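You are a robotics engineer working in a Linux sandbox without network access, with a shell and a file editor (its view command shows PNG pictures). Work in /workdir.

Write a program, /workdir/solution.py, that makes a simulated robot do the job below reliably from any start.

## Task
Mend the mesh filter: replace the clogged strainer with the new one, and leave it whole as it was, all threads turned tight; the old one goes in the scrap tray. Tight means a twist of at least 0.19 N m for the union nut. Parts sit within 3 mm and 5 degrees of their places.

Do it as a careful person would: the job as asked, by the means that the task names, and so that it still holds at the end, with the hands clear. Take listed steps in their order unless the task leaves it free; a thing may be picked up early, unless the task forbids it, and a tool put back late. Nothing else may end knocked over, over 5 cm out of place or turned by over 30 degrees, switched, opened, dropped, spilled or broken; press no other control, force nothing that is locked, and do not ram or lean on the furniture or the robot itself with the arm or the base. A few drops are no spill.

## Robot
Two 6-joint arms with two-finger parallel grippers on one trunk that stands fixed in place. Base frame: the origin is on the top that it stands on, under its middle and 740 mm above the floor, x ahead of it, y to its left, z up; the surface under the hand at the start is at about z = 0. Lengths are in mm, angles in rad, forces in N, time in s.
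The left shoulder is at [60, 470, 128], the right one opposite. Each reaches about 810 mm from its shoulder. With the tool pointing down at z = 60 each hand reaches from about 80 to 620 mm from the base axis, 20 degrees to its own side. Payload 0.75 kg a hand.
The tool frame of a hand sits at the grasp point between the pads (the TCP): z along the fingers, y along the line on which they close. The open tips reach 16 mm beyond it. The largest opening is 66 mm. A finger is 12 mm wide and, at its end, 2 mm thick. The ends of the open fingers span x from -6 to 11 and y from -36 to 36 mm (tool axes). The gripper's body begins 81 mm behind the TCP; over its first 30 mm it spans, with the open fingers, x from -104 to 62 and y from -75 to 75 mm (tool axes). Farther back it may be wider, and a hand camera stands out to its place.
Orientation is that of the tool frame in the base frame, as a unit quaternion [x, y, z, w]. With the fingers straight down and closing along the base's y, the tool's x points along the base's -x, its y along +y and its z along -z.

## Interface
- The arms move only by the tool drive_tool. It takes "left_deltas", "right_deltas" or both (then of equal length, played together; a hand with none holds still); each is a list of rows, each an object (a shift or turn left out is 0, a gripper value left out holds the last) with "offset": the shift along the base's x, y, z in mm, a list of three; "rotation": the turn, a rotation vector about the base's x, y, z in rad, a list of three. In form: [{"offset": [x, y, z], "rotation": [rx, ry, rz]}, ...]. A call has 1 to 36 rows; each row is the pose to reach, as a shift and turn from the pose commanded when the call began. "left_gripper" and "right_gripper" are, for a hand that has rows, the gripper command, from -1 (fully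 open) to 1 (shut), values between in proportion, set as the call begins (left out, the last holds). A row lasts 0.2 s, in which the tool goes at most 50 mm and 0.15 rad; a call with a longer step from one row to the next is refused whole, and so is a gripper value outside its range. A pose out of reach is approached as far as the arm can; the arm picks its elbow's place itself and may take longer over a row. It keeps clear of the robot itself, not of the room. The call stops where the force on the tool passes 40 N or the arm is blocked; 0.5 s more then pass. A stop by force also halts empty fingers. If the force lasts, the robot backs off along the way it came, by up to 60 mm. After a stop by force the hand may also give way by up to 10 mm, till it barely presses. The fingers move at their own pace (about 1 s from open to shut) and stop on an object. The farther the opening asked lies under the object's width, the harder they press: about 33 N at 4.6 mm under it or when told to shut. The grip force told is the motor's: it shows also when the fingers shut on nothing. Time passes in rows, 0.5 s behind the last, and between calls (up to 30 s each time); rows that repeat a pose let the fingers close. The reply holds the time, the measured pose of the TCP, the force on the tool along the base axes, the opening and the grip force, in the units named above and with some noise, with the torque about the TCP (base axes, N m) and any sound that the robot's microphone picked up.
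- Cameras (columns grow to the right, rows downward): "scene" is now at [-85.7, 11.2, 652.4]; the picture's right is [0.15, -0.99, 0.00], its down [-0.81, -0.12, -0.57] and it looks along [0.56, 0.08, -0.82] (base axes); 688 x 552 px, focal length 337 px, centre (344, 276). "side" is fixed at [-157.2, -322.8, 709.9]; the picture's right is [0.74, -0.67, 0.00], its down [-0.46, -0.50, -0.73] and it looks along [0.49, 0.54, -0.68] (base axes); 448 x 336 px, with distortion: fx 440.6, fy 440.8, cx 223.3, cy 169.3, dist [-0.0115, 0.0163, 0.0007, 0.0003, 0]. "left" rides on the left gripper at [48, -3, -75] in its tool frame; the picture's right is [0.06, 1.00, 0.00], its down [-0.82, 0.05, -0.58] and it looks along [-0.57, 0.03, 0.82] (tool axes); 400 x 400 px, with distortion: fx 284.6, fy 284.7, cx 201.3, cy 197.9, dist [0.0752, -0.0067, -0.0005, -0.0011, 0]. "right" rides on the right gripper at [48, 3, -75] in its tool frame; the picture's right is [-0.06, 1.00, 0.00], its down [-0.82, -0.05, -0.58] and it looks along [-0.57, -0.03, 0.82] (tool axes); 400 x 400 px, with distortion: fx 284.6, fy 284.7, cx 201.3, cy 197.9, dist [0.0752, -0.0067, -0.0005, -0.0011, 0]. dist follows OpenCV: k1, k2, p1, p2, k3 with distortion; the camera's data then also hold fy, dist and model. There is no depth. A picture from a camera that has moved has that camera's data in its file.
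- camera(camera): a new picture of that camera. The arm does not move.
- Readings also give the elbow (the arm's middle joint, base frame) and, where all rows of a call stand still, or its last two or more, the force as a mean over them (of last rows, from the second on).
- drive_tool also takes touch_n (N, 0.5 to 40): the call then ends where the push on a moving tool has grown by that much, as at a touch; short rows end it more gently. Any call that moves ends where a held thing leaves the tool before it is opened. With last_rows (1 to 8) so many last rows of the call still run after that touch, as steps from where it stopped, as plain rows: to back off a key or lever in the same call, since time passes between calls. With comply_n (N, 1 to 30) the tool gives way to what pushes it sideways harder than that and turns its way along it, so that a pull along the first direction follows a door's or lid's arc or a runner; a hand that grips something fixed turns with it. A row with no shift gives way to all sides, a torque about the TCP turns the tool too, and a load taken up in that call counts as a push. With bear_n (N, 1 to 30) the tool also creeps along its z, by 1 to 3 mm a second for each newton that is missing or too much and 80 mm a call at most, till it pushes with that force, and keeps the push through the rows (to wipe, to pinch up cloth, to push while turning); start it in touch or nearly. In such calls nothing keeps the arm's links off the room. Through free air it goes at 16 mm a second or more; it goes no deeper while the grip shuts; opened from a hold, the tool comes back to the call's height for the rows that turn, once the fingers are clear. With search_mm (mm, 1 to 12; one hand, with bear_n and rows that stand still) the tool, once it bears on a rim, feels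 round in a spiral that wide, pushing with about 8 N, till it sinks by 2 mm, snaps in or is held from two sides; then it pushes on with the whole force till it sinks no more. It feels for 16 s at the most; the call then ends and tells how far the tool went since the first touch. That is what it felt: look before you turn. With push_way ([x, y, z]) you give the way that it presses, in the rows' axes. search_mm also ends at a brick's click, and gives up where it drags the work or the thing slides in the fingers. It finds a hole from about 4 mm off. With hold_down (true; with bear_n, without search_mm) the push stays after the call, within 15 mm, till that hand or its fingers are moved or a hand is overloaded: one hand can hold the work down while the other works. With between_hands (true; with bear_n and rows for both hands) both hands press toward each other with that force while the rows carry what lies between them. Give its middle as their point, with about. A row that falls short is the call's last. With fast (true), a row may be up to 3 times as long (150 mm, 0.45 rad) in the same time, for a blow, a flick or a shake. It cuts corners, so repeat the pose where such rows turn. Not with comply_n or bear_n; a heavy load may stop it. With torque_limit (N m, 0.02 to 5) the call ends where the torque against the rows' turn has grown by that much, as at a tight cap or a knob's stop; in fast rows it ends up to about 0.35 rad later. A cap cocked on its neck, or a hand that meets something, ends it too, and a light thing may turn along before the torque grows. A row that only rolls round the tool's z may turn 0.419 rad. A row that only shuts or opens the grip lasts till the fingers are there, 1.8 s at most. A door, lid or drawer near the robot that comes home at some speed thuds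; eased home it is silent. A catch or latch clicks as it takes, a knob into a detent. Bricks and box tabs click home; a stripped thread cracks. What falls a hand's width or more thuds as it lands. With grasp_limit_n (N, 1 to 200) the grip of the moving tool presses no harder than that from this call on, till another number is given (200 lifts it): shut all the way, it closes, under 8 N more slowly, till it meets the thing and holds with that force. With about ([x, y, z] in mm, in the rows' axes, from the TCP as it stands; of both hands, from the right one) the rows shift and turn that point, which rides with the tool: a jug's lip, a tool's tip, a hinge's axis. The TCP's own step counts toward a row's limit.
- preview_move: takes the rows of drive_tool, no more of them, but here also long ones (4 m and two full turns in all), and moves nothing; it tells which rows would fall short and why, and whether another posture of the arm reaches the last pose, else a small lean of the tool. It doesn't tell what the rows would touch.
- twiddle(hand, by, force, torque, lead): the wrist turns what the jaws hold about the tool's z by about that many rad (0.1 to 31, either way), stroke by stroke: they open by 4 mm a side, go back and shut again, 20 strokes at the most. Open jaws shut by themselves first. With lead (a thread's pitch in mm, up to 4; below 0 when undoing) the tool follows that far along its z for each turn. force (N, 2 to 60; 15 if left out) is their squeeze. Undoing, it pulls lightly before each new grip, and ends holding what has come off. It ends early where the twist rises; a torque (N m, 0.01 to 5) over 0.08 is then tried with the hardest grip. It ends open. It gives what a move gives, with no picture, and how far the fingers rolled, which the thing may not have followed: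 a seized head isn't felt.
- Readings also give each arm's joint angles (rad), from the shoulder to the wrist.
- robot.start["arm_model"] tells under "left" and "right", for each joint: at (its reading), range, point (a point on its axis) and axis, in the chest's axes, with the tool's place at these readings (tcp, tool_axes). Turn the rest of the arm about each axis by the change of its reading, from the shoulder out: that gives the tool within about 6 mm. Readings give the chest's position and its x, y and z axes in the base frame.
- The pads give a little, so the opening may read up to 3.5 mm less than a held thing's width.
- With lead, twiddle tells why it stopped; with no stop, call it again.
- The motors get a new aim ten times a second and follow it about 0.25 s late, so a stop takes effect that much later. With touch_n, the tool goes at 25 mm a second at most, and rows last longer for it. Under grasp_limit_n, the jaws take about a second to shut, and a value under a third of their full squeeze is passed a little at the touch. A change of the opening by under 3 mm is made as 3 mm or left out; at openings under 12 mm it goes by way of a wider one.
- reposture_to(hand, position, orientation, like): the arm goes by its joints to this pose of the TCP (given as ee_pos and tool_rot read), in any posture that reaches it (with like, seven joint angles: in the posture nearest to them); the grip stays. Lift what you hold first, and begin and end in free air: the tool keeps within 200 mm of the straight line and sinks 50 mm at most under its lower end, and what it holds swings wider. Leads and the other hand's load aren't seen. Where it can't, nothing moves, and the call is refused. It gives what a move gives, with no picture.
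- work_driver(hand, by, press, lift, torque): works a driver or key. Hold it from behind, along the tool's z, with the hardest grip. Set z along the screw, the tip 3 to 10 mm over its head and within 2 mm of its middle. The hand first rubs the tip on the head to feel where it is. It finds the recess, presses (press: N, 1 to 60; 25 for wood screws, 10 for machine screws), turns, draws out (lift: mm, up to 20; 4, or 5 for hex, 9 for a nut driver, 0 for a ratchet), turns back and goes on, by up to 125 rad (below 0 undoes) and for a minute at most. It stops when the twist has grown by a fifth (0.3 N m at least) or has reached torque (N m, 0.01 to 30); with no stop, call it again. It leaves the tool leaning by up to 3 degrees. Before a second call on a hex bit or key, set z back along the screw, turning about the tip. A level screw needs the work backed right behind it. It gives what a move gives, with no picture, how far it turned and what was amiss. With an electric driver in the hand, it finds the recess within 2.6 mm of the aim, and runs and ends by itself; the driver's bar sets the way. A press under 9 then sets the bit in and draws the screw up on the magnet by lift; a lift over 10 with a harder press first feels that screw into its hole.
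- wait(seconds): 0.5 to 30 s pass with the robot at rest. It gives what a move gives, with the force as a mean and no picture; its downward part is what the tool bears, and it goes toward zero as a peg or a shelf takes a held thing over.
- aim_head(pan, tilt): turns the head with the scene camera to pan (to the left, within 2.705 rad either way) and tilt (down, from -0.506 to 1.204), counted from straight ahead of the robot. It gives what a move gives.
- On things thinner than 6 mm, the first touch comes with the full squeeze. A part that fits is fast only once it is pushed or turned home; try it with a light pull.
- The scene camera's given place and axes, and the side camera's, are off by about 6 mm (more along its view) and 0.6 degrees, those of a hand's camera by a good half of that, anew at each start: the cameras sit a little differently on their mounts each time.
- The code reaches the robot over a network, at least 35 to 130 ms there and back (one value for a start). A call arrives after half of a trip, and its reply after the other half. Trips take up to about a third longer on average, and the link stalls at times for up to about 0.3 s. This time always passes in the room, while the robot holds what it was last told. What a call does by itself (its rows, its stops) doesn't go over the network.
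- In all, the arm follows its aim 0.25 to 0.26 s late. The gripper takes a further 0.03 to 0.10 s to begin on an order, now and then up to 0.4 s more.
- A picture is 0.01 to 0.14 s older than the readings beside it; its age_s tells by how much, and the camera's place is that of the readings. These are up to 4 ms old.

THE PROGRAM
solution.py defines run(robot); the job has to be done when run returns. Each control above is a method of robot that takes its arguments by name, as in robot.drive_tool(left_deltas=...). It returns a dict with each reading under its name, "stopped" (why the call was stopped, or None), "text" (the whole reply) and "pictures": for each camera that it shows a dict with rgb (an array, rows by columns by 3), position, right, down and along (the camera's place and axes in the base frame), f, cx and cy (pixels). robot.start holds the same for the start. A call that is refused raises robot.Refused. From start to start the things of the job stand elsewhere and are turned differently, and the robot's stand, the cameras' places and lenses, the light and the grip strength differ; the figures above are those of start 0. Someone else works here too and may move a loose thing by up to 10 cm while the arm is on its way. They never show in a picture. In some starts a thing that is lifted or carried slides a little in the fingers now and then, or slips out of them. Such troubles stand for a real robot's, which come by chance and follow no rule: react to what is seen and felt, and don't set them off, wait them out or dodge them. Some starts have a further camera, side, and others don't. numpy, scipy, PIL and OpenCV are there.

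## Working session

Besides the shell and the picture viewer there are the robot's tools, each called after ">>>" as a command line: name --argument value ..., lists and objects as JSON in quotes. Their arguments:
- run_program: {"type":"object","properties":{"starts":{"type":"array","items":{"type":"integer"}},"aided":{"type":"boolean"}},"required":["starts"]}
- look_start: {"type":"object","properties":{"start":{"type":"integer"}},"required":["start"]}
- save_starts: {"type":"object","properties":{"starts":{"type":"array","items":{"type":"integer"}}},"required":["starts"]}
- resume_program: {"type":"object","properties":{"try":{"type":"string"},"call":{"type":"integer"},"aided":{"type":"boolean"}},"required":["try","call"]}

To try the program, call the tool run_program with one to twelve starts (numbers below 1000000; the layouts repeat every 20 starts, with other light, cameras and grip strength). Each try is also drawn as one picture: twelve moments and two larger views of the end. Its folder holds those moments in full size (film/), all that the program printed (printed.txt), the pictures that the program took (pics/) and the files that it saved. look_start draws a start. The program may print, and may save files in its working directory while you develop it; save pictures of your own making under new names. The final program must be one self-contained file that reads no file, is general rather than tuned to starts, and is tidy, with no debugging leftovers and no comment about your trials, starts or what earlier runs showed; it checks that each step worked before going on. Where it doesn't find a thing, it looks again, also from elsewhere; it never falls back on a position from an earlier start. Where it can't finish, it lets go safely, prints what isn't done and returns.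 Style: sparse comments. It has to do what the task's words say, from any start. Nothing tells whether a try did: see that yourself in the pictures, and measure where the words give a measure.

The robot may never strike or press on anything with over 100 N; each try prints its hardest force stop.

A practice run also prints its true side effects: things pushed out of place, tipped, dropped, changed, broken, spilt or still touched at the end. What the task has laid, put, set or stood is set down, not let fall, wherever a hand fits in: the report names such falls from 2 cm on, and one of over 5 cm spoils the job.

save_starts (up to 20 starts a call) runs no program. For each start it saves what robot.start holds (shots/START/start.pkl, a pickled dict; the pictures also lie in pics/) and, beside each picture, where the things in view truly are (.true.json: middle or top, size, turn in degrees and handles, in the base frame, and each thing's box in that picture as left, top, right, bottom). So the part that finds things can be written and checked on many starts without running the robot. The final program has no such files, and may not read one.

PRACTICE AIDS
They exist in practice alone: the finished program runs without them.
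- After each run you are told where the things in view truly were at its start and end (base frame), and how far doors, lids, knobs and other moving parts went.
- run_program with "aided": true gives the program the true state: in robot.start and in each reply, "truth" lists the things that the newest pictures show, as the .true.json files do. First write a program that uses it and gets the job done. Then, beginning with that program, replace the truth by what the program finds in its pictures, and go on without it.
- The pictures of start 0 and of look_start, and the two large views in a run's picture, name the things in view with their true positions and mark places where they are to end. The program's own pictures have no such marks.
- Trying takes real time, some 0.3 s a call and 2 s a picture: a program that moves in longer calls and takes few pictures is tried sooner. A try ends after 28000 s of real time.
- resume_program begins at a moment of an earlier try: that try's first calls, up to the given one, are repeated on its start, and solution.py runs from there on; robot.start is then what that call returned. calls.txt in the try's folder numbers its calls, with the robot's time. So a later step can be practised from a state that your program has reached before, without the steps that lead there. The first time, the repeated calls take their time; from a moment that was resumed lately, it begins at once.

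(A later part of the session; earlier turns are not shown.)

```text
truly, at the start (base frame, mm): new strainer middle [324.0, -217.0, 31.0], turned 100.0 degrees; swirl plug middle [330.0, -100.0, 117.0], turned -90.0 degrees; filter bowl middle [330.0, -100.0, 103.0], turned -90.0 degrees; light guard sleeve middle [330.0, -100.0, 99.0], turned -90.0 degrees; union nut middle [330.0, -100.0, 57.0], turned -90.0 degrees; sieve scrap top [187.0, 87.0, 4.0], turned -56.0 degrees; filter leaflet middle [573.0, -162.0, 133.0], turned -88.0 degrees
truly, at the end (base frame, mm): new strainer middle [330.0, -100.0, 81.0], turned 109.0 degrees; swirl plug middle [330.0, -100.0, 117.0], turned -91.0 degrees; filter bowl middle [329.0, -100.0, 103.0], turned -53.0 degrees; light guard sleeve middle [330.0, -100.0, 99.0], turned 168.0 degrees; union nut middle [330.0, -100.0, 57.0], turned 170.0 degrees; clogged strainer middle [187.0, 87.0, 17.0], turned 17.0 degrees; sieve scrap top [187.0, 87.0, 4.0], turned -56.0 degrees; filter leaflet middle [573.0, -162.0, 133.0], turned -88.0 degrees; scrap tray middle [187.0, 87.0, 15.0], turned -56.0 degrees
45]
      rehearse [ 0.28 -0.44  0.17]
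187 pinch r [ 223.62 -198.99   93.63] tilt [0.01 0.  ] F [2.5 0.3 6.1] Tz -0.01 w 12.5
191 held r [ 329.54 -101.71  142.89] tilt [-0. -0.] F [-6.1 -7.6 -7. ] Tz 0.0 w 12.5
      rehearse [-0.64 -2.34  1.95]
      rehearse [ 0.32 -0.41 -0.47]
      rehearse [-1.42 -2.64 -0.46]
      rehearse [-0.52  0.43  1.21]
      rehearse [ 0.39 -1.02 -1.07]
      rehearse [1.18 0.52 0.31]
205 feel [0. 0. 0.] r [ 331.51 -103.49   53.45] tilt [-0. -0.] F [-0.3 -0.2  2.7] Tz -0.07 w 12.5
206 press 6 r [ 331.07 -104.36   49.23] tilt [-0.01 -0.  ] F [-1.5  0.4  7.4] Tz 0.01 w 12.5
207 press 8 r [ 332.16 -103.69   48.84] tilt [-0.   -0.01] F [ 0.3  2.2 17.9] Tz 0.02 w 12.5
208 press 0 r [ 331.58 -102.86   48.9 ] tilt [-0. -0.] F [-2.  -1.6  5.8] Tz 0.04 w 12.5
===== tighten the union nut call 211 time 342.2 real 496
   plate 37 0.86 [-0.22 -0.02 -0.17]
222 press 6 r [ 331.59 -103.63   78.64] tilt [-0.01 -2.21] F [1.6 1.3 3.5] Tz 0.01 w 65.5
   twist 0.01 -2.16 65.5
   twist 0.03 -2.11 65.5
   twist 0.0 -2.06 65.6
   twist 0.04 -2.01 65.5
227 nut r [ 332.24 -101.58   77.82] tilt [ 0.   -2.01] F [3.2 4.6 3.4] Tz 0.02 w 56.6
228 turned r [ 331.02 -100.19   77.48] tilt [0.   1.98] F [5.1 7.2 1.5] Tz 0.16 w 56.6
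231 nut r [ 332.32 -101.2    77.31] tilt [ 0. -2.] F [2.9 4.  2. ] Tz 0.01 w 56.5
232 turned r [ 331.42 -100.41   77.38] tilt [0.   1.98] F [0.4 1.8 0.1] Tz 0.14 w 56.6
235 nut r [ 331.14 -100.73   77.6 ] tilt [-0. -2.] F [1.6 5.2 3.4] Tz 0.0 w 56.5
236 turned r [ 331.76 -101.39   77.32] tilt [-0.    1.98] F [-1.5  1.1  0.1] Tz 0.09 w 56.5
239 nut r [ 331.82 -101.01   77.38] tilt [-0. -2.] F [2.3 4.4 1.7] Tz 0.01 w 56.6
240 turned r [ 331.53 -100.5    77.4 ] tilt [0.   1.98] F [2.9 4.  0.3] Tz 0.12 w 56.5
243 nut r [ 332.32 -101.2    77.41] tilt [ 0. -2.] F [1.8 3.9 2.8] Tz 0.04 w 56.6
   # 244 drive_tool stopped in row 29 (right hand): the torque grew by the amount asked; the commanded pose is now the measured one
244 turned r [ 331.63 -101.01   77.12] tilt [-0.    1.27] F [2.  2.7 2.8] Tz -0.19 w 56.3
247 press 6 r [ 331.42 -102.19   79.01] tilt [-0.01 -0.02] F [1.  1.3 1.2] Tz -0.03 w 66.0
248 press 8 r [ 331.03 -102.49   78.01] tilt [-0.02 -0.03] F [0.6 1.3 2.9] Tz 0.0 w 66.0
249 nut r [ 330.72 -102.3    77.89] tilt [-0.02 -0.03] F [-1.7 -1.2  2.6] Tz 0.1 w 56.1
   twist 0.41 -0.02 56.1
   twist 0.37 0.03 56.1
turned 19.2
   plate 27 0.9 [-0.13  0.14  0.07]
   outline [ 331.53 -102.68   48.15] 36 0.78
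===== end call 259 real 658

start 55019: the program ran to its end; ended at 431 s after 257 calls; force stops 0; side effects: none; picture: runs/024_start55019/film.png
truly, at the start (base frame, mm): new strainer middle [251.0, -251.0, 31.0], turned 76.0 degrees; swirl plug middle [280.0, -100.0, 117.0], turned -90.0 degrees; filter bowl middle [280.0, -100.0, 103.0], turned -90.0 degrees; light guard sleeve middle [280.0, -100.0, 99.0], turned -90.0 degrees; union nut middle [280.0, -100.0, 57.0], turned -90.0 degrees; sieve scrap top [274.0, 147.0, 4.0], turned -94.0 degrees; filter leaflet middle [463.0, -78.0, 133.0], turned -86.0 degrees
truly, at the end (base frame, mm): new strainer middle [280.0, -100.0, 81.0], turned 88.0 degrees; swirl plug middle [280.0, -100.0, 117.0], turned -86.0 degrees; filter bowl middle [279.0, -100.0, 103.0], turned -72.0 degrees; light guard sleeve middle [280.0, -100.0, 99.0], turned -158.0 degrees; union nut middle [280.0, -100.0, 57.0], turned -159.0 degrees; clogged strainer middle [285.0, 148.0, 17.0], turned 35.0 degrees; sieve scrap top [274.0, 147.0, 4.0], turned -94.0 degrees; scrap tray middle [274.0, 147.0, 15.0], turned -94.0 degrees; filter leaflet middle [463.0, -78.0, 133.0], turned -86.0 degrees

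search bowl [ 177.31 -180.79    0.  ]
   bowl [ 179.12 -181.56    0.  ] 1.0 1.0
   outline [ 180.1  -181.31    0.  ] 59 0.72
      rehearse [-0.78 -2.45  0.95]
      rehearse [ 0.87 -0.36 -0.57]
188 pinch r [ 180.14 -181.25   92.98] tilt [0. 0.] F [0.9 0.8 5. ] Tz 0.04 w 12.6
192 held r [289.64 -94.06 140.62] tilt [-0.01  0.  ] F [-6.1 -8.3 -7.5] Tz -0.03 w 12.6
      rehearse [-0.74 -3.41  1.36]
      rehearse [-0.06  0.65 -0.06]
      rehearse [-0.44 -2.58 -0.14]
      rehearse [-0.16 -1.62  0.55]
      rehearse [ 0.28 -0.11  0.44]
204 feel [0. 0. 0.] r [289.4  -94.47  51.83] tilt [-0.  0.] F [1.  2.7 2.5] Tz -0.04 w 12.6
205 press 6 r [288.87 -94.46  49.74] tilt [-0.  0.] F [ 1.5  2.3 15. ] Tz -0.04 w 12.6
206 press 8 r [289.3  -94.1   49.68] tilt [0. 0.] F [-1.6 -3.2 14.9] Tz 0.0 w 12.6
207 press 0 r [289.59 -93.66  49.67] tilt [0.01 0.  ] F [-1.8 -3.7  5.8] Tz 0.03 w 12.6
===== tighten the union nut call 210 time 339.5 real 477
   plate 89 0.91 [-0.33  0.03 -0.09]
221 press 6 r [289.01 -93.68  78.33] tilt [-0.01 -2.2 ] F [-1.8 -2.5  3.4] Tz -0.05 w 65.8
   twist 0.05 -2.16 65.8
   twist 0.0 -2.1 65.8
   twist 0.0 -2.05 65.8
   twist 0.08 -2.01 65.8
226 nut r [288.63 -92.58  77.64] tilt [-0.   -1.99] F [0.9 1.6 5.3] Tz 0.0 w 57.4
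227 turned r [289.29 -92.56  77.46] tilt [-0.    1.98] F [ 0.3 -0.6  2.4] Tz 0.08 w 56.8
230 nut r [289.12 -92.78  77.65] tilt [-0. -2.] F [1.4 1.7 4.7] Tz 0.02 w 57.4
231 turned r [289.   -92.25  77.46] tilt [-0.    1.98] F [2.2 3.5 4.4] Tz 0.16 w 56.8
234 nut r [288.62 -92.69  77.64] tilt [-0.   -1.99] F [-0.7 -1.2  3.6] Tz 0.01 w 57.4
235 turned r [288.99 -92.27  77.46] tilt [0.   1.98] F [2.4 3.1 4. ] Tz 0.11 w 56.6
238 nut r [289.02 -92.79  77.54] tilt [-0. -2.] F [-0.8 -1.6  2.7] Tz 0.0 w 57.1
239 turned r [288.72 -91.88  77.27] tilt [0.   1.99] F [-1.6 -1.6  2.1] Tz 0.1 w 56.6
242 nut r [289.02 -92.88  77.64] tilt [-0.   -1.99] F [-0.8 -3.   2.9] Tz -0.08 w 56.8
   # 243 drive_tool stopped in row 29 (right hand): the torque grew by the amount asked; the commanded pose is now the measured one
243 turned r [287.7  -92.67  77.54] tilt [-0.    1.23] F [-0.2  0.8  0.1] Tz -0.2 w 56.3
246 press 6 r [288.67 -93.54  78.01] tilt [-0.01 -0.03] F [-0.9 -1.8  3. ] Tz -0.02 w 66.1
247 nut r [288.78 -93.62  78.01] tilt [-0.01 -0.02] F [-2.4 -4.3  3.8] Tz 0.01 w 56.0
   twist 0.39 -0.02 56.0
   twist 0.36 0.03 56.0
turned 19.13
   plate 38 0.97 [-0.14  0.04  0.06]
   outline [289.19 -94.24  49.01] 40 0.57
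===== end call 257 real 665

start 604124: the program ran to its end; ended at 462 s after 272 calls; force stops 0; side effects: none; picture: runs/024_start604124/film.png
truly, at the start (base frame, mm): new strainer middle [411.0, -202.0, 31.0], turned 175.0 degrees; swirl plug middle [330.0, 0.0, 117.0], turned -90.0 degrees; filter bowl middle [330.0, 0.0, 103.0], turned -90.0 degrees; light guard sleeve middle [330.0, 0.0, 99.0], turned -90.0 degrees; union nut middle [330.0, 0.0, 57.0], turned -90.0 degrees; sieve scrap top [266.0, 201.0, 4.0], turned -110.0 degrees; scrap tray middle [266.0, 201.0, 15.0], turned -110.0 degrees; filter leaflet middle [557.0, 110.0, 133.0], turned -76.0 degrees
truly, at the end (base frame, mm): new strainer middle [330.0, 0.0, 81.0], turned -161.0 degrees; swirl plug middle [330.0, -1.0, 117.0], turned -88.0 degrees; filter bowl middle [330.0, 0.0, 103.0], turned 33.0 degrees; light guard sleeve middle [330.0, 0.0, 99.0], turned -178.0 degrees; union nut middle [330.0, 0.0, 57.0], turned 178.0 degrees; clogged strainer middle [278.0, 209.0, 16.0], turned -142.0 degrees; sieve scrap top [266.0, 201.0, 4.0], turned -110.0 degrees; scrap tray middle [266.0, 201.0, 15.0], turned -110.0 degrees; filter leaflet middle [557.0, 110.0, 133.0], turned -76.0 degrees
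12.7
200 held r [324.69   3.99 142.13] tilt [-0.01 -0.  ] F [ -6.7 -12.7  -8.4] Tz -0.01 w 12.7
      rehearse [-1.02 -2.37  3.16]
      rehearse [-0.6  -0.88  0.05]
      rehearse [-0.65  0.54  0.34]
      rehearse [-2.07 -2.34 -1.13]
      rehearse [0.64 0.24 3.71]
      rehearse [ 0.22 -0.36  2.53]
      rehearse [-0.68 -0.11 -0.67]
216 feel [0. 0. 0.] r [326.59   3.61  55.42] tilt [-0. -0.] F [0.9 4.  2.8] Tz 0.0 w 12.7
217 press 6 r [325.31   1.38  49.81] tilt [-0.01 -0.  ] F [1.2 0.6 7. ] Tz 0.02 w 12.7
218 press 8 r [326.62   3.92  49.2 ] tilt [-0. -0.] F [ 4.7  7.7 15.3] Tz 0.01 w 12.7
219 press 0 r [327.78   5.35  49.57] tilt [ 0. -0.] F [2.5 4.3 7.2] Tz 0.01 w 12.7
===== tighten the union nut call 222 time 366.9 real 485
   plate 46 0.85 [-0.39  0.1  -0.03]
233 press 6 r [327.39   4.27  77.63] tilt [-0.01 -2.21] F [-4.  -8.6  2.3] Tz 0.0 w 65.8
   twist 0.02 -2.16 65.8
   twist 0.02 -2.11 65.8
   twist 0.03 -2.06 65.8
   twist 0.09 -2.01 65.8
238 nut r [327.35   5.64  76.97] tilt [-0. -2.] F [-0.6  0.3  3.6] Tz 0.0 w 56.6
239 turned r [326.51   6.16  76.57] tilt [-0.    1.97] F [-0.2 -1.2  4. ] Tz 0.18 w 56.6
242 nut r [327.08   5.77  76.76] tilt [-0. -2.] F [-0.4 -1.1  2.7] Tz 0.0 w 56.6
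243 turned r [326.49   6.06  76.47] tilt [-0.    1.97] F [-2.9 -4.   0.1] Tz 0.12 w 56.6
246 nut r [326.19   5.86  76.78] tilt [-0. -2.] F [1.8 2.7 5.3] Tz -0.01 w 56.6
247 turned r [327.12   5.46  76.67] tilt [-0.    1.97] F [ 6.6 12.1  9.1] Tz 0.16 w 56.6
250 nut r [326.09   5.85  76.68] tilt [-0. -2.] F [2.8 5.2 6. ] Tz -0.02 w 56.6
251 turned r [327.21   5.54  76.3 ] tilt [-0.    1.97] F [2.2 3.4 4.5] Tz 0.14 w 56.6
254 nut r [327.08   5.46  76.69] tilt [-0.01 -2.  ] F [-3.2 -5.9  1.6] Tz -0.04 w 56.6
   # 255 drive_tool stopped in row 29 (right hand): the torque grew by the amount asked; the commanded pose is now the measured one
255 turned r [325.61   5.87  76.98] tilt [-0.    1.29] F [ 0.3  0.6 -1. ] Tz -0.16 w 56.4
258 press 6 r [325.58   4.94  80.22] tilt [-0.02 -0.02] F [ -7.7 -13.   -1.7] Tz 0.01 w 66.0
259 press 8 r [326.16   4.56  78.35] tilt [-0.02 -0.03] F [-5.6 -9.2 -1.1] Tz -0.03 w 66.0
260 press 10 r [326.36   4.94  77.24] tilt [-0.02 -0.03] F [2.6 6.3 9. ] Tz -0.03 w 66.0
261 nut r [326.77   5.14  77.22] tilt [-0.02 -0.03] F [ 5.9  9.1 10.5] Tz 0.02 w 56.4
   twist 0.32 -0.02 56.4
   twist 0.38 0.03 56.2
   twist 0.42 0.07 56.2
turned 19.17
   plate 35 0.97 [0.16 0.08 0.06]
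   outline [326.67   4.38  48.21] 38 0.66
===== end call 272 real 695

start 318703: the program ran to its end; ended at 322 s after 191 calls; force stops 0; side effects: sieve swirl is still touched; picture: runs/024_start318703/film.png
truly, at the start (base frame, mm): new strainer middle [392.0, -83.0, 31.0], turned -17.0 degrees; swirl plug middle [280.0, -150.0, 117.0], turned -90.0 degrees; filter bowl middle [280.0, -150.0, 103.0], turned -90.0 degrees; light guard sleeve middle [280.0, -150.0, 99.0], turned -90.0 degrees; union nut middle [280.0, -150.0, 57.0], turned -90.0 degrees; sieve scrap top [158.0, 96.0, 4.0], turned -107.0 degrees; filter leaflet middle [559.0, -234.0, 133.0], turned -101.0 degrees
truly, at the end (base frame, mm): new strainer middle [318.0, -394.0, 218.0], turned -51.0 degrees; swirl plug middle [319.0, -393.0, 254.0], turned -131.0 degrees; filter bowl middle [192.0, -269.0, 53.0], turned -87.0 degrees; light guard sleeve middle [192.0, -270.0, 51.0], turned -165.0 degrees; union nut middle [192.0, -270.0, 9.0], turned -165.0 degrees; clogged strainer middle [165.0, 102.0, 17.0], turned -163.0 degrees; sieve scrap top [158.0, 96.0, 4.0], turned -107.0 degrees; filter leaflet middle [559.0, -234.0, 133.0], turned -101.0 degrees; scrap tray middle [158.0, 96.0, 15.0], turned -107.0 degrees
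0.3  1.8 -3.4] Tz 0.0 w 12.6
130  l [199.51 -46.07 179.94] tilt [-0.07 -0.  ] F [ 0.  -0.7  3. ] Tz 0.07 w 21.1
132 held r [199.53 -44.71 258.36] tilt [ 0. -0.] F [ -4.6 -10.9  -8. ] Tz -0.03 w 12.6
===== lay the clogged strainer in the tray call 135 time 241.7 real 322
search tray [173.52  96.86   0.  ]
floor 0.79
142 press 4 l [174.45  97.58  16.34] tilt [-0.  0.] F [-0.2 -2.2  3.9] Tz -0.03 w 21.1
===== fit the new strainer and the plug call 146 time 260.0 real 344
   strainer [408.77 -91.3    0.  ] 1.0
search new strainer [408.77 -91.3    0.  ]
   strainer [402.14 -92.46   0.  ] 0.83
   outline [403.11 -91.47  -0.  ] 72 0.9
154 held r [403.16 -90.89  88.9 ] tilt [0. 0.] F [-1.6 -2.5 -1.3] Tz 0.03 w 12.6
      rehearse [-0.89 -1.1  -1.55]
      rehearse [ 0.05 -0.33 -1.24]
159 feel [0. 0. 0.] r [403.31 -90.79  63.04] tilt [ 0.01 -0.01] F [ 1.1  2.4 12.4] Tz 0.04 w 12.6
      rehearse [0.25 0.31 0.87]
162 feel [1.5 0.  0. ] r [405.05 -91.1   62.63] tilt [ 0.01 -0.  ] F [ 0.9  0.9 11.7] Tz 0.02 w 12.6
      rehearse [0.68 0.76 1.35]
      rehearse [ 0.57 -0.31 -0.44]
      rehearse [-0.83 -0.19 -0.54]
      rehearse [-0.26  0.6   0.05]
171 feel [0.75 1.3  0.  ] r [405.3  -88.44  62.25] tilt [ 0.01 -0.  ] F [ 3.5  5.  12.1] Tz 0.02 w 12.6
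      rehearse [-0.01  0.22 -0.44]
174 feel [-0.75  1.3   0.  ] r [402.83 -89.98  61.84] tilt [ 0.01 -0.  ] F [0.1 0.8 9.4] Tz 0.04 w 12.6
      rehearse [0.29 0.28 0.27]
177 feel [-1.5  0.   0. ] r [401.88 -91.24  61.55] tilt [ 0.01 -0.  ] F [ 0.9  1.  11.6] Tz 0.01 w 12.6
      rehearse [ 0.25  0.12 -1.14]
180 feel [-0.75 -1.3   0.  ] r [403.   -91.98  61.44] tilt [ 0.01 -0.  ] F [ 4.2  4.1 11.8] Tz 0.01 w 12.6
      rehearse [ 0.23 -0.55 -0.72]
      rehearse [-0.04  0.97  1.15]
      rehearse [-0.35  0.13 -0.03]
187 feel [ 0.75 -1.3   0.  ] r [403.77 -93.55  61.33] tilt [ 0. -0.] F [-5.4 -5.3  8.6] Tz -0.01 w 12.6
Stopped: the plug does not enter the new strainer. Not done: fit the new strainer and the plug; put the bowl back; tighten the union nut
Traceback (most recent call last):
  File "solution.py", line 1049, in run
    steps[0][1]()
    ~~~~~~~~~~~^^
  File "solution.py", line 955, in fit_strainer
    raise Trouble('the plug does not enter the new strainer')
<run_path>.Trouble: the plug does not enter the new strainer

187 end r [403.77 -93.55  61.33] tilt [ 0. -0.] F [-5.4 -5.3  8.6] Tz -0.01 w 12.6
187 end l [331.22 401.46 240.28] tilt [0.   0.01] F [-0.5 -0.6 -0.2] Tz 0.02 w 42.2
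===== end call 191 real 409

start 877728: the program ran to its end; ended at 436 s after 266 calls; force stops 0; side effects: none; picture: runs/024_start877728/film.png
truly, at the start (base frame, mm): new strainer middle [261.0, -362.0, 31.0], turned 15.0 degrees; swirl plug middle [280.0, -150.0, 117.0], turned -90.0 degrees; filter bowl middle [280.0, -150.0, 103.0], turned -90.0 degrees; light guard sleeve middle [280.0, -150.0, 99.0], turned -90.0 degrees; union nut middle [280.0, -150.0, 57.0], turned -90.0 degrees; sieve scrap top [202.0, 108.0, 4.0], turned -87.0 degrees
truly, at the end (base frame, mm): new strainer middle [280.0, -150.0, 81.0], turned 41.0 degrees; swirl plug middle [279.0, -150.0, 117.0], turned -92.0 degrees; filter bowl middle [280.0, -150.0, 103.0], turned -60.0 degrees; light guard sleeve middle [280.0, -150.0, 99.0], turned -162.0 degrees; union nut middle [280.0, -150.0, 57.0], turned -163.0 degrees; clogged strainer middle [207.0, 108.0, 17.0], turned 23.0 degrees; sieve scrap top [202.0, 108.0, 4.0], turned -87.0 degrees; scrap tray middle [202.0, 108.0, 15.0], turned -87.0 degrees; filter leaflet middle [523.0, -76.0, 133.0], turned -109.0 degrees
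     rehearse [-1.1   0.91 -0.5 ]
      rehearse [-0.24 -0.62  0.91]
194 pinch r [ 194.51 -269.17   92.88] tilt [ 0. -0.] F [1.1 1.6 7.1] Tz 0.06 w 12.9
198 held r [ 281.75 -153.71  140.34] tilt [-0.01 -0.  ] F [-5.5 -6.7 -6.5] Tz -0.06 w 12.9
      rehearse [-2.59 -1.65 -0.6 ]
      rehearse [ 0.23 -1.45  0.67]
      rehearse [ 0.32 -0.94 -1.37]
      rehearse [-0.03  0.54  0.83]
      rehearse [-2.65 -2.85  0.15]
      rehearse [-0.22 -0.51  0.19]
212 feel [0. 0. 0.] r [ 282.91 -153.61   52.86] tilt [-0.01 -0.  ] F [1.9 2.7 3.4] Tz 0.01 w 12.9
213 press 6 r [ 283.8 -154.2   49.4] tilt [-0.01 -0.  ] F [ 2.2  4.4 10.6] Tz -0.01 w 12.9
214 press 8 r [ 284.98 -153.86   49.25] tilt [ 0.   -0.01] F [-0.1  1.5 15.8] Tz 0.02 w 12.9
215 press 0 r [ 284.54 -153.55   49.26] tilt [ 0.   -0.01] F [-2.1 -3.4  3.6] Tz 0.02 w 12.9
===== tighten the union nut call 218 time 352.5 real 492
   plate 37 0.8 [-0.38 -0.15  0.03]
229 press 6 r [ 282.75 -152.97   79.36] tilt [-0.01 -2.2 ] F [1.5 1.3 4.8] Tz -0.03 w 65.5
   twist 0.08 -2.16 65.5
   twist -0.02 -2.11 65.5
   twist -0.01 -2.06 65.5
   twist 0.03 -2.01 65.5
234 nut r [ 283.2  -152.61   77.95] tilt [-0.01 -2.  ] F [0.9 0.7 2.5] Tz 0.03 w 57.3
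235 turned r [ 283.78 -152.9    77.3 ] tilt [-0.    1.98] F [3.3 6.6 1. ] Tz 0.13 w 57.3
238 nut r [ 283.09 -152.52   77.45] tilt [-0. -2.] F [2.6 5.3 1.6] Tz 0.0 w 57.3
239 turned r [ 283.59 -152.52   77.11] tilt [-0.    1.99] F [ 3.3  4.6 -0.6] Tz 0.1 w 57.3
242 nut r [ 283.49 -152.43   77.3 ] tilt [-0.01 -2.  ] F [1.5 2.1 0.9] Tz 0.05 w 57.3
243 turned r [ 283.69 -152.51   77.  ] tilt [-0.    1.98] F [1.7 2.5 0.3] Tz 0.12 w 57.3
246 nut r [ 283.9  -152.72   77.48] tilt [-0.   -1.99] F [0.9 2.8 0. ] Tz -0.06 w 57.3
247 turned r [ 283.48 -152.41   77.38] tilt [-0.    1.99] F [-0.7 -0.3  0.5] Tz 0.04 w 57.3
250 nut r [ 284.   -152.81   77.28] tilt [-0. -2.] F [-0.3  1.9 -0.2] Tz -0.03 w 57.3
   # 251 drive_tool stopped in row 27 (right hand): the torque grew by the amount asked; the commanded pose is now the measured one
251 turned r [ 283.03 -152.42   77.33] tilt [-0.01  0.98] F [-0.2 -0.9  0.6] Tz -0.21 w 57.3
254 press 6 r [ 284.03 -153.66   77.37] tilt [-0.01 -0.03] F [-0.1  0.7  6.1] Tz 0.02 w 65.9
255 nut r [ 284.16 -152.34   77.39] tilt [-0.   -0.03] F [1.9 4.7 6.8] Tz 0.0 w 56.2
   twist 0.32 -0.02 56.2
   twist 0.35 0.03 56.2
   twist 0.4 0.08 56.2
turned 18.91
   plate 30 0.91 [-0.27  0.13 -0.1 ]
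   outline [ 283.18 -153.53   49.03] 37 0.71
===== end call 266 real 643

start 142930: the program ran to its end; ended at 611 s after 385 calls; force stops 2, the hardest at 40 N; side effects: none; picture: runs/024_start142930/film.png
truly, at the start (base frame, mm): new strainer middle [405.0, -282.0, 31.0], turned 105.0 degrees; swirl plug middle [330.0, -50.0, 117.0], turned -90.0 degrees; filter bowl middle [330.0, -50.0, 103.0], turned -90.0 degrees; light guard sleeve middle [330.0, -50.0, 99.0], turned -90.0 degrees; union nut middle [330.0, -50.0, 57.0], turned -90.0 degrees; sieve scrap top [367.0, 175.0, 4.0], turned -93.0 degrees; scrap tray middle [367.0, 175.0, 15.0], turned -93.0 degrees; filter leaflet middle [584.0, -58.0, 133.0], turned -100.0 degrees
truly, at the end (base frame, mm): new strainer middle [330.0, -50.0, 81.0], turned 133.0 degrees; swirl plug middle [329.0, -51.0, 117.0], turned -90.0 degrees; filter bowl middle [330.0, -50.0, 103.0], turned 77.0 degrees; light guard sleeve middle [330.0, -50.0, 99.0], turned -140.0 degrees; union nut middle [330.0, -50.0, 57.0], turned -165.0 degrees; clogged strainer middle [379.0, 179.0, 17.0], turned 47.0 degrees; sieve scrap top [367.0, 175.0, 4.0], turned -93.0 degrees; scrap tray middle [367.0, 175.0, 15.0], turned -93.0 degrees
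e readings are from after the stop); the commanded pose is now the measured one
318 feel [-2.6  1.5  0. ] r [339.89 -56.45  62.34] tilt [ 0.13 -0.01] F [3.3 5.2 3.6] Tz -0.01 w 0.0
      rehearse [ 1.95 -2.88 -2.16]
      rehearse [-1.86 -2.14 -0.61]
      rehearse [25.12  8.92 32.99]
      rehearse [24.39  4.14 27.56]
327 feel [-3.  0.  0.] r [308.37 -62.59  31.92] tilt [0.04 0.01] F [-8.3 -7.7 11.2] Tz 0.03 w 0.0
328 press 6 r [306.5  -71.81  29.66] tilt [0.   0.01] F [-5.3 -9.  -3.2] Tz 0.01 w 0.0
329 press 8 r [305.72 -72.14  29.07] tilt [-0.    0.01] F [-4.3 -6.2  2.1] Tz 0.01 w 0.0
330 press 0 r [309.25 -69.58  31.46] tilt [0.01 0.  ] F [-1.7 -1.   1.8] Tz -0.03 w 0.0
===== tighten the union nut call 333 time 516.7 real 749
   plate 55 0.86 [-0.06 -0.14 -0.23]
346 press 6 r [336.26 -61.12  79.18] tilt [-0.01 -2.2 ] F [-3.8 -7.5  1.1] Tz 0.01 w 66.0
   twist -0.02 -2.15 66.0
   twist -0.02 -2.1 66.0
   twist 0.0 -2.05 66.0
   twist -0.01 -2.0 66.0
351 nut r [336.69 -59.82  78.32] tilt [-0.01 -1.99] F [2.1 3.  3. ] Tz -0.02 w 56.8
352 turned r [337.19 -60.04  77.72] tilt [-0.01  1.99] F [-0.8 -2.   2. ] Tz 0.18 w 56.8
355 nut r [336.9  -59.74  77.64] tilt [-0.01 -1.99] F [-3.1 -4.7 -0.1] Tz -0.06 w 56.4
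356 turned r [337.18 -59.75  77.52] tilt [-0.01  1.98] F [3.5 4.6 3.7] Tz 0.15 w 56.4
359 nut r [337.49 -60.04  77.63] tilt [-0.01 -1.99] F [1.3 3.7 2.5] Tz -0.03 w 56.4
360 turned r [336.9  -59.53  77.42] tilt [-0.    1.99] F [4.2 5.5 3.2] Tz 0.12 w 56.4
363 nut r [337.2  -59.94  77.83] tilt [-0.01 -1.99] F [1.6 2.8 3.1] Tz -0.06 w 56.8
364 turned r [336.9  -59.44  77.43] tilt [-0.01  1.99] F [4.4 7.2 4.5] Tz 0.09 w 56.4
367 nut r [336.69 -59.84  77.64] tilt [-0.01 -2.  ] F [7.1 9.8 8.5] Tz -0.02 w 56.8
   # 368 drive_tool stopped in row 25 (right hand): the torque grew by the amount asked; the commanded pose is now the measured one
368 turned r [336.61 -59.85  77.63] tilt [-0.01  0.82] F [0.9 3.3 1.2] Tz -0.27 w 56.4
371 press 6 r [336.66 -58.61  78.52] tilt [-0.   -0.03] F [2.8 5.7 5.2] Tz 0.01 w 66.0
372 press 8 r [336.65 -58.53  78.42] tilt [-0.   -0.03] F [2.9 5.3 5.6] Tz -0.02 w 66.0
373 press 10 r [335.73 -59.62  77.5 ] tilt [-0.01 -0.03] F [ 1.1 -0.1  4.6] Tz 0.0 w 66.0
374 nut r [337.05 -60.13  77.69] tilt [-0.01 -0.03] F [-0.7 -0.4  5.2] Tz -0.04 w 56.1
   twist 0.33 -0.03 56.1
   twist 0.4 0.03 56.1
   twist 0.36 0.07 56.1
turned 18.73
   plate 34 0.89 [-0.22  0.06  0.18]
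   outline [337.36 -60.36  47.9 ] 39 0.57
===== end call 385 real 951

start 993451: the program ran to its end; ended at 458 s after 277 calls; force stops 0; side effects: none; picture: runs/024_start993451/film.png
truly, at the start (base frame, mm): new strainer middle [418.0, -203.0, 31.0], turned -58.0 degrees; swirl plug middle [330.0, 50.0, 117.0], turned -90.0 degrees; filter bowl middle [330.0, 50.0, 103.0], turned -90.0 degrees; light guard sleeve middle [330.0, 50.0, 99.0], turned -90.0 degrees; union nut middle [330.0, 50.0, 57.0], turned -90.0 degrees; sieve scrap top [208.0, 317.0, 4.0], turned -123.0 degrees; scrap tray middle [208.0, 317.0, 15.0], turned -123.0 degrees; filter leaflet middle [561.0, 61.0, 133.0], turned -88.0 degrees
truly, at the end (base frame, mm): new strainer middle [330.0, 50.0, 81.0], turned -31.0 degrees; swirl plug middle [330.0, 49.0, 117.0], turned -85.0 degrees; filter bowl middle [331.0, 50.0, 103.0], turned -40.0 degrees; light guard sleeve middle [330.0, 50.0, 99.0], turned -167.0 degrees; union nut middle [330.0, 50.0, 57.0], turned -168.0 degrees; clogged strainer middle [212.0, 321.0, 17.0], turned 48.0 degrees; sieve scrap top [208.0, 317.0, 4.0], turned -123.0 degrees; scrap tray middle [208.0, 317.0, 15.0], turned -123.0 degrees; filter leaflet middle [561.0, 61.0, 133.0], turned -88.0 degrees
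] F [-7.3 11.4 -8.6] Tz -0.01 w 12.6
      rehearse [-2.59  0.59  1.06]
      rehearse [-1.48 -0.61  1.25]
      rehearse [0.28 0.45 0.35]
      rehearse [-1.97  0.94  1.97]
      rehearse [-0.95  1.05  1.77]
      rehearse [-0.58 -0.99  2.17]
      rehearse [-0.38 -0.17 -1.33]
220 feel [0. 0. 0.] l [337.41  46.91  55.44] tilt [-0.  0.] F [ 1.9 -3.9  4.6] Tz -0.03 w 12.6
221 press 6 l [335.93  49.57  49.54] tilt [-0.01  0.01] F [ 1.7 -2.3  5.4] Tz -0.07 w 12.6
222 press 8 l [337.31  48.3   49.  ] tilt [-0.01  0.01] F [ 3.1 -4.2 17.2] Tz -0.02 w 12.6
223 press 0 l [338.63  45.74  49.35] tilt [0.   0.01] F [ 1.3 -3.1  7.8] Tz 0.0 w 12.6
===== tighten the union nut call 226 time 369.4 real 508
   plate 52 1.0 [0.23 0.03 0.26]
237 press 6 l [337.11  45.79  77.01] tilt [-0.01 -2.19] F [ 3.1 -3.1  5.8] Tz -0.01 w 65.5
   twist -0.05 -2.14 65.5
   twist -0.02 -2.1 65.5
   twist 0.01 -2.05 65.5
   twist 0.06 -2.0 65.5
242 nut l [338.    46.09  76.63] tilt [-0.01 -1.99] F [ 0.6 -1.8  6.5] Tz 0.0 w 57.4
243 turned l [337.88  45.59  77.19] tilt [-0.    1.99] F [ 0.3 -1.1  3. ] Tz 0.16 w 57.4
246 nut l [338.29  46.11  76.75] tilt [-0.01 -1.99] F [-0.1 -0.9  3.3] Tz 0.02 w 57.4
247 turned l [338.06  45.51  76.71] tilt [-0.    1.98] F [ 5.  -8.3 10. ] Tz 0.12 w 57.4
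250 nut l [338.58  46.52  76.75] tilt [-0.01 -1.99] F [-2.9  3.9  1.7] Tz 0.0 w 56.8
251 turned l [337.78  45.7   77.01] tilt [-0.    1.98] F [-2.1  3.1  2. ] Tz 0.16 w 56.6
254 nut l [338.3   46.09  76.74] tilt [-0.01 -1.99] F [ 2.3 -3.4  4. ] Tz -0.09 w 56.6
255 turned l [337.87  45.52  77.  ] tilt [-0.    1.99] F [-0.3 -0.2  3. ] Tz 0.1 w 56.6
258 nut l [338.39  46.4   76.67] tilt [-0.01 -1.99] F [-4.   4.2  3.3] Tz 0.02 w 56.6
   # 259 drive_tool stopped in row 26 (left hand): the torque grew by the amount asked; the commanded pose is now the measured one
259 turned l [337.99  45.9   76.82] tilt [-0.01  0.89] F [ 3.4 -4.3  4.4] Tz -0.26 w 56.3
262 press 6 l [338.12  46.74  79.51] tilt [-0.01 -0.02] F [0.1 0.7 2.2] Tz 0.05 w 66.1
263 press 8 l [338.92  46.22  78.52] tilt [-0.01 -0.02] F [-0.1  0.4  2. ] Tz 0.08 w 66.1
264 press 10 l [339.2   46.23  76.75] tilt [-0.   -0.02] F [ 0.9 -1.4  6.4] Tz 0.01 w 66.1
265 nut l [337.71  45.31  76.82] tilt [-0.01 -0.02] F [-3.3  5.9  3.6] Tz -0.05 w 56.6
   twist 0.31 -0.01 56.3
   twist 0.3 0.04 56.3
   twist 0.38 0.09 56.3
   twist 0.38 0.14 56.0
turned 18.77
   plate 25 0.89 [-0.27 -0.31  0.22]
   outline [338.25  46.29  48.09] 38 0.83
===== end call 277 real 689

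start 470562: the program ran to its end; ended at 465 s after 281 calls; force stops 0; side effects: none; picture: runs/024_start470562/film.png
truly, at the start (base frame, mm): new strainer middle [261.0, -160.0, 31.0], turned 100.0 degrees; swirl plug middle [330.0, 0.0, 117.0], turned -90.0 degrees; filter bowl middle [330.0, 0.0, 103.0], turned -90.0 degrees; light guard sleeve middle [330.0, 0.0, 99.0], turned -90.0 degrees; union nut middle [330.0, 0.0, 57.0], turned -90.0 degrees; sieve scrap top [361.0, 263.0, 4.0], turned -64.0 degrees; scrap tray middle [361.0, 263.0, 15.0], turned -64.0 degrees; filter leaflet middle [605.0, -9.0, 133.0], turned -96.0 degrees
truly, at the end (base frame, mm): new strainer middle [330.0, 0.0, 81.0], turned 104.0 degrees; swirl plug middle [330.0, -1.0, 117.0], turned -89.0 degrees; filter bowl middle [330.0, 1.0, 103.0], turned -47.0 degrees; light guard sleeve middle [331.0, 0.0, 99.0], turned -167.0 degrees; union nut middle [330.0, 0.0, 57.0], turned -168.0 degrees; clogged strainer middle [368.0, 265.0, 17.0], turned 55.0 degrees; sieve scrap top [361.0, 263.0, 4.0], turned -64.0 degrees; scrap tray middle [361.0, 263.0, 15.0], turned -64.0 degrees
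.64] tilt [ 0.01 -0.  ] F [-1.2 -0.4  3. ] Tz 0.02 w 12.5
212 held r [330.54   3.16 144.53] tilt [-0. -0.] F [ -5.7 -11.2  -8.1] Tz -0.01 w 12.4
      rehearse [-0.95 -2.26  1.69]
      rehearse [-0.79 -0.17  1.26]
      rehearse [-0.95 -2.33 -2.35]
      rehearse [-1.59 -0.1   2.37]
      rehearse [ 0.53 -0.38 -2.06]
      rehearse [0.05 0.29 0.54]
226 feel [0. 0. 0.] r [329.08   1.16  52.31] tilt [-0. -0.] F [ 0.9 -0.2  3.4] Tz 0.03 w 12.7
227 press 6 r [329.23   1.37  49.81] tilt [-0.01 -0.  ] F [-1.5 -2.6  7. ] Tz 0.01 w 12.7
228 press 8 r [330.26   2.92  49.45] tilt [ 0. -0.] F [-1.5 -4.1  9.4] Tz -0.05 w 12.7
229 press 0 r [330.26   3.35  49.44] tilt [ 0. -0.] F [-5.  -6.6 -2.1] Tz -0.03 w 12.7
===== tighten the union nut call 232 time 377.0 real 501
   plate 54 0.86 [-0.14 -0.18 -0.35]
243 press 6 r [329.15   2.95  79.55] tilt [-0.01 -2.2 ] F [-3.5 -5.   0.9] Tz -0.01 w 65.8
   twist 0.03 -2.16 65.8
   twist 0.04 -2.11 65.8
   twist 0.03 -2.06 65.8
   twist 0.01 -2.01 65.8
248 nut r [330.26   4.04  77.84] tilt [-0.01 -2.  ] F [-3.3 -1.9 -0.5] Tz -0.05 w 56.8
249 turned r [330.46   3.8   77.04] tilt [-0.01  1.98] F [2.4 5.  2.1] Tz 0.14 w 56.8
252 nut r [330.87   3.53  77.06] tilt [-0. -2.] F [6.3 9.  3.6] Tz 0.01 w 56.6
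253 turned r [330.16   4.21  76.95] tilt [-0.01  1.98] F [2.6 3.7 1.7] Tz 0.13 w 56.6
256 nut r [330.88   3.75  77.05] tilt [-0. -2.] F [4.2 7.7 1.4] Tz 0.0 w 56.6
257 turned r [330.05   4.53  76.85] tilt [-0.01  1.98] F [ 6.4 11.5  5.9] Tz 0.12 w 56.6
260 nut r [330.57   3.54  77.15] tilt [-0.01 -2.  ] F [1.  2.8 2.6] Tz -0.02 w 56.6
261 turned r [329.86   4.54  76.96] tilt [-0.    1.98] F [ 1.8  2.5 -0.5] Tz 0.1 w 56.6
264 nut r [329.07   4.04  77.55] tilt [-0.01 -2.  ] F [-5.8 -8.9  0.1] Tz -0.05 w 56.6
   # 265 drive_tool stopped in row 27 (right hand): the torque grew by the amount asked; the commanded pose is now the measured one
265 turned r [330.47   3.55  77.16] tilt [-0.  1.] F [0.5 0.9 1.1] Tz -0.22 w 56.2
268 press 6 r [330.18   3.73  78.71] tilt [-0.   -0.03] F [-2.2 -5.4 -0.5] Tz -0.01 w 66.0
269 press 8 r [330.38   3.5   78.71] tilt [-0.01 -0.03] F [-4.8 -7.9 -0.3] Tz -0.03 w 66.0
270 press 10 r [330.37   3.28  77.  ] tilt [-0.01 -0.03] F [ -7.4 -11.8   0.9] Tz 0.0 w 66.0
271 nut r [330.48   3.21  77.  ] tilt [-0.01 -0.03] F [3.  6.5 9.2] Tz -0.01 w 57.0
   twist 0.37 -0.02 57.0
   twist 0.4 0.03 57.0
turned 18.92
   plate 38 1.0 [-0.27  0.19  0.13]
   outline [330.78   3.08  48.03] 40 0.58
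===== end call 281 real 680

start 26587: the program ran to its end; ended at 342 s after 201 calls; force stops 0; side effects: sieve bowl is still touched; picture: runs/024_start26587/film.png
truly, at the start (base frame, mm): new strainer middle [245.0, -249.0, 31.0], turned -36.0 degrees; swirl plug middle [230.0, 0.0, 117.0], turned -90.0 degrees; filter bowl middle [230.0, 0.0, 103.0], turned -90.0 degrees; light guard sleeve middle [230.0, 0.0, 99.0], turned -90.0 degrees; union nut middle [230.0, 0.0, 57.0], turned -90.0 degrees; sieve scrap top [120.0, 250.0, 4.0], turned -61.0 degrees; filter leaflet middle [442.0, -103.0, 133.0], turned -77.0 degrees; scrap tray middle [120.0, 250.0, 15.0], turned -61.0 degrees
truly, at the end (base frame, mm): new strainer middle [230.0, 0.0, 81.0], turned -17.0 degrees; swirl plug middle [230.0, -1.0, 117.0], turned -91.0 degrees; filter bowl middle [318.0, -403.0, 297.0], turned -175.0 degrees; light guard sleeve middle [319.0, -403.0, 292.0], turned 139.0 degrees; union nut middle [319.0, -403.0, 250.0], turned 141.0 degrees; clogged strainer middle [122.0, 253.0, 17.0], turned 17.0 degrees; sieve scrap top [120.0, 250.0, 4.0], turned -61.0 degrees; scrap tray middle [120.0, 250.0, 15.0], turned -61.0 degrees; filter leaflet middle [442.0, -103.0, 133.0], turned -77.0 degrees
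     rehearse [ 0.59 -1.22  0.98]
      rehearse [-0.25 -0.09 -0.12]
149 feel [0. 0. 0.] r [ 251.47 -245.63   59.63] tilt [0. 0.] F [-2.2 -2.2  9.1] Tz 0.0 w 12.7
150 press 6 r [ 251.24 -245.89   57.84] tilt [-0.  0.] F [ 1.2  2.5 11.7] Tz -0.05 w 12.7
151 press 12 r [ 249.73 -247.24   54.73] tilt [-0.01 -0.  ] F [ 0.9  4.  13.8] Tz 0.03 w 12.7
152 press 18 r [ 250.22 -246.85   53.95] tilt [-0.01  0.  ] F [ 1.5  1.3 24.4] Tz -0.04 w 12.7
153 press 23 r [ 250.46 -246.53   53.69] tilt [-0.  0.] F [ 0.3  1.  31.7] Tz -0.03 w 12.7
154 press 0 r [ 250.76 -245.96   53.59] tilt [-0.  0.] F [-5.4 -4.  12.6] Tz -0.06 w 12.7
161 held r [238.86   4.59  81.93] tilt [-0. -0.] F [ 0.8  1.8 -2.2] Tz 0.01 w 12.7
      rehearse [ 0.97 -1.66 -3.78]
      rehearse [0.59 0.22 0.09]
      rehearse [0.08 0.33 0.03]
168 feel [0. 0. 0.] r [238.07   3.19  53.6 ] tilt [0. 0.] F [1.  0.4 3.3] Tz -0.02 w 12.7
169 press 6 r [237.88   2.63  50.1 ] tilt [-0.    0.01] F [0.8 3.7 9. ] Tz -0.01 w 12.7
170 press 10 r [238.04   2.99  50.04] tilt [0. 0.] F [-0.4 -3.  10.8] Tz -0.01 w 12.7
171 press 16 r [237.78   3.05  50.08] tilt [0.   0.01] F [ 2.5  3.7 21.1] Tz 0.04 w 12.7
172 press 0 r [238.05   3.03  50.  ] tilt [0.   0.01] F [-2.3 -5.5 -0.2] Tz -0.02 w 12.7
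===== put the bowl back call 175 time 301.8 real 398
   bowl [ 185.02 -135.72    0.  ] 1.0 1.0
search bowl [ 185.02 -135.72    0.  ]
   bowl [ 188.23 -135.01    0.  ] 1.0 1.0
   outline [ 188.39 -134.87    0.  ] 48 0.57
      rehearse [-0.83 -0.32  0.1 ]
188 pinch r [ 189.03 -134.11   93.64] tilt [0. 0.] F [-0.2 -1.3  5.8] Tz -0.07 w 12.8
192 held r [239.21   2.52 141.48] tilt [-0.01 -0.  ] F [ -3.8 -12.5  -7.5] Tz 0.03 w 12.8
      rehearse [ 0.73 -1.87  2.62]
      rehearse [ 0.44 -0.14  1.41]
   # 197 drive_tool stopped in row 12 (right hand): the force on the tool changed by as much as was asked; the commanded pose now lies on the row's line, as far along as the tool got
Stopped: the bowl does not pass over the plug. Not done: put the bowl back; tighten the union nut
Traceback (most recent call last):
  File "solution.py", line 1049, in run
    steps[0][1]()
    ~~~~~~~~~~~^^
  File "solution.py", line 995, in return_bowl
    raise Trouble('the bowl does not pass over the plug')
<run_path>.Trouble: the bowl does not pass over the plug

197 end r [238.8    8.04 115.76] tilt [0.04 0.  ] F [-3.4 -9.9 -6.6] Tz 0.0 w 12.8
197 end l [331.52 399.89 238.05] tilt [-0.02 -0.  ] F [ 0.2  0.2 -0.7] Tz 0.01 w 41.5
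===== end call 201 real 466
```

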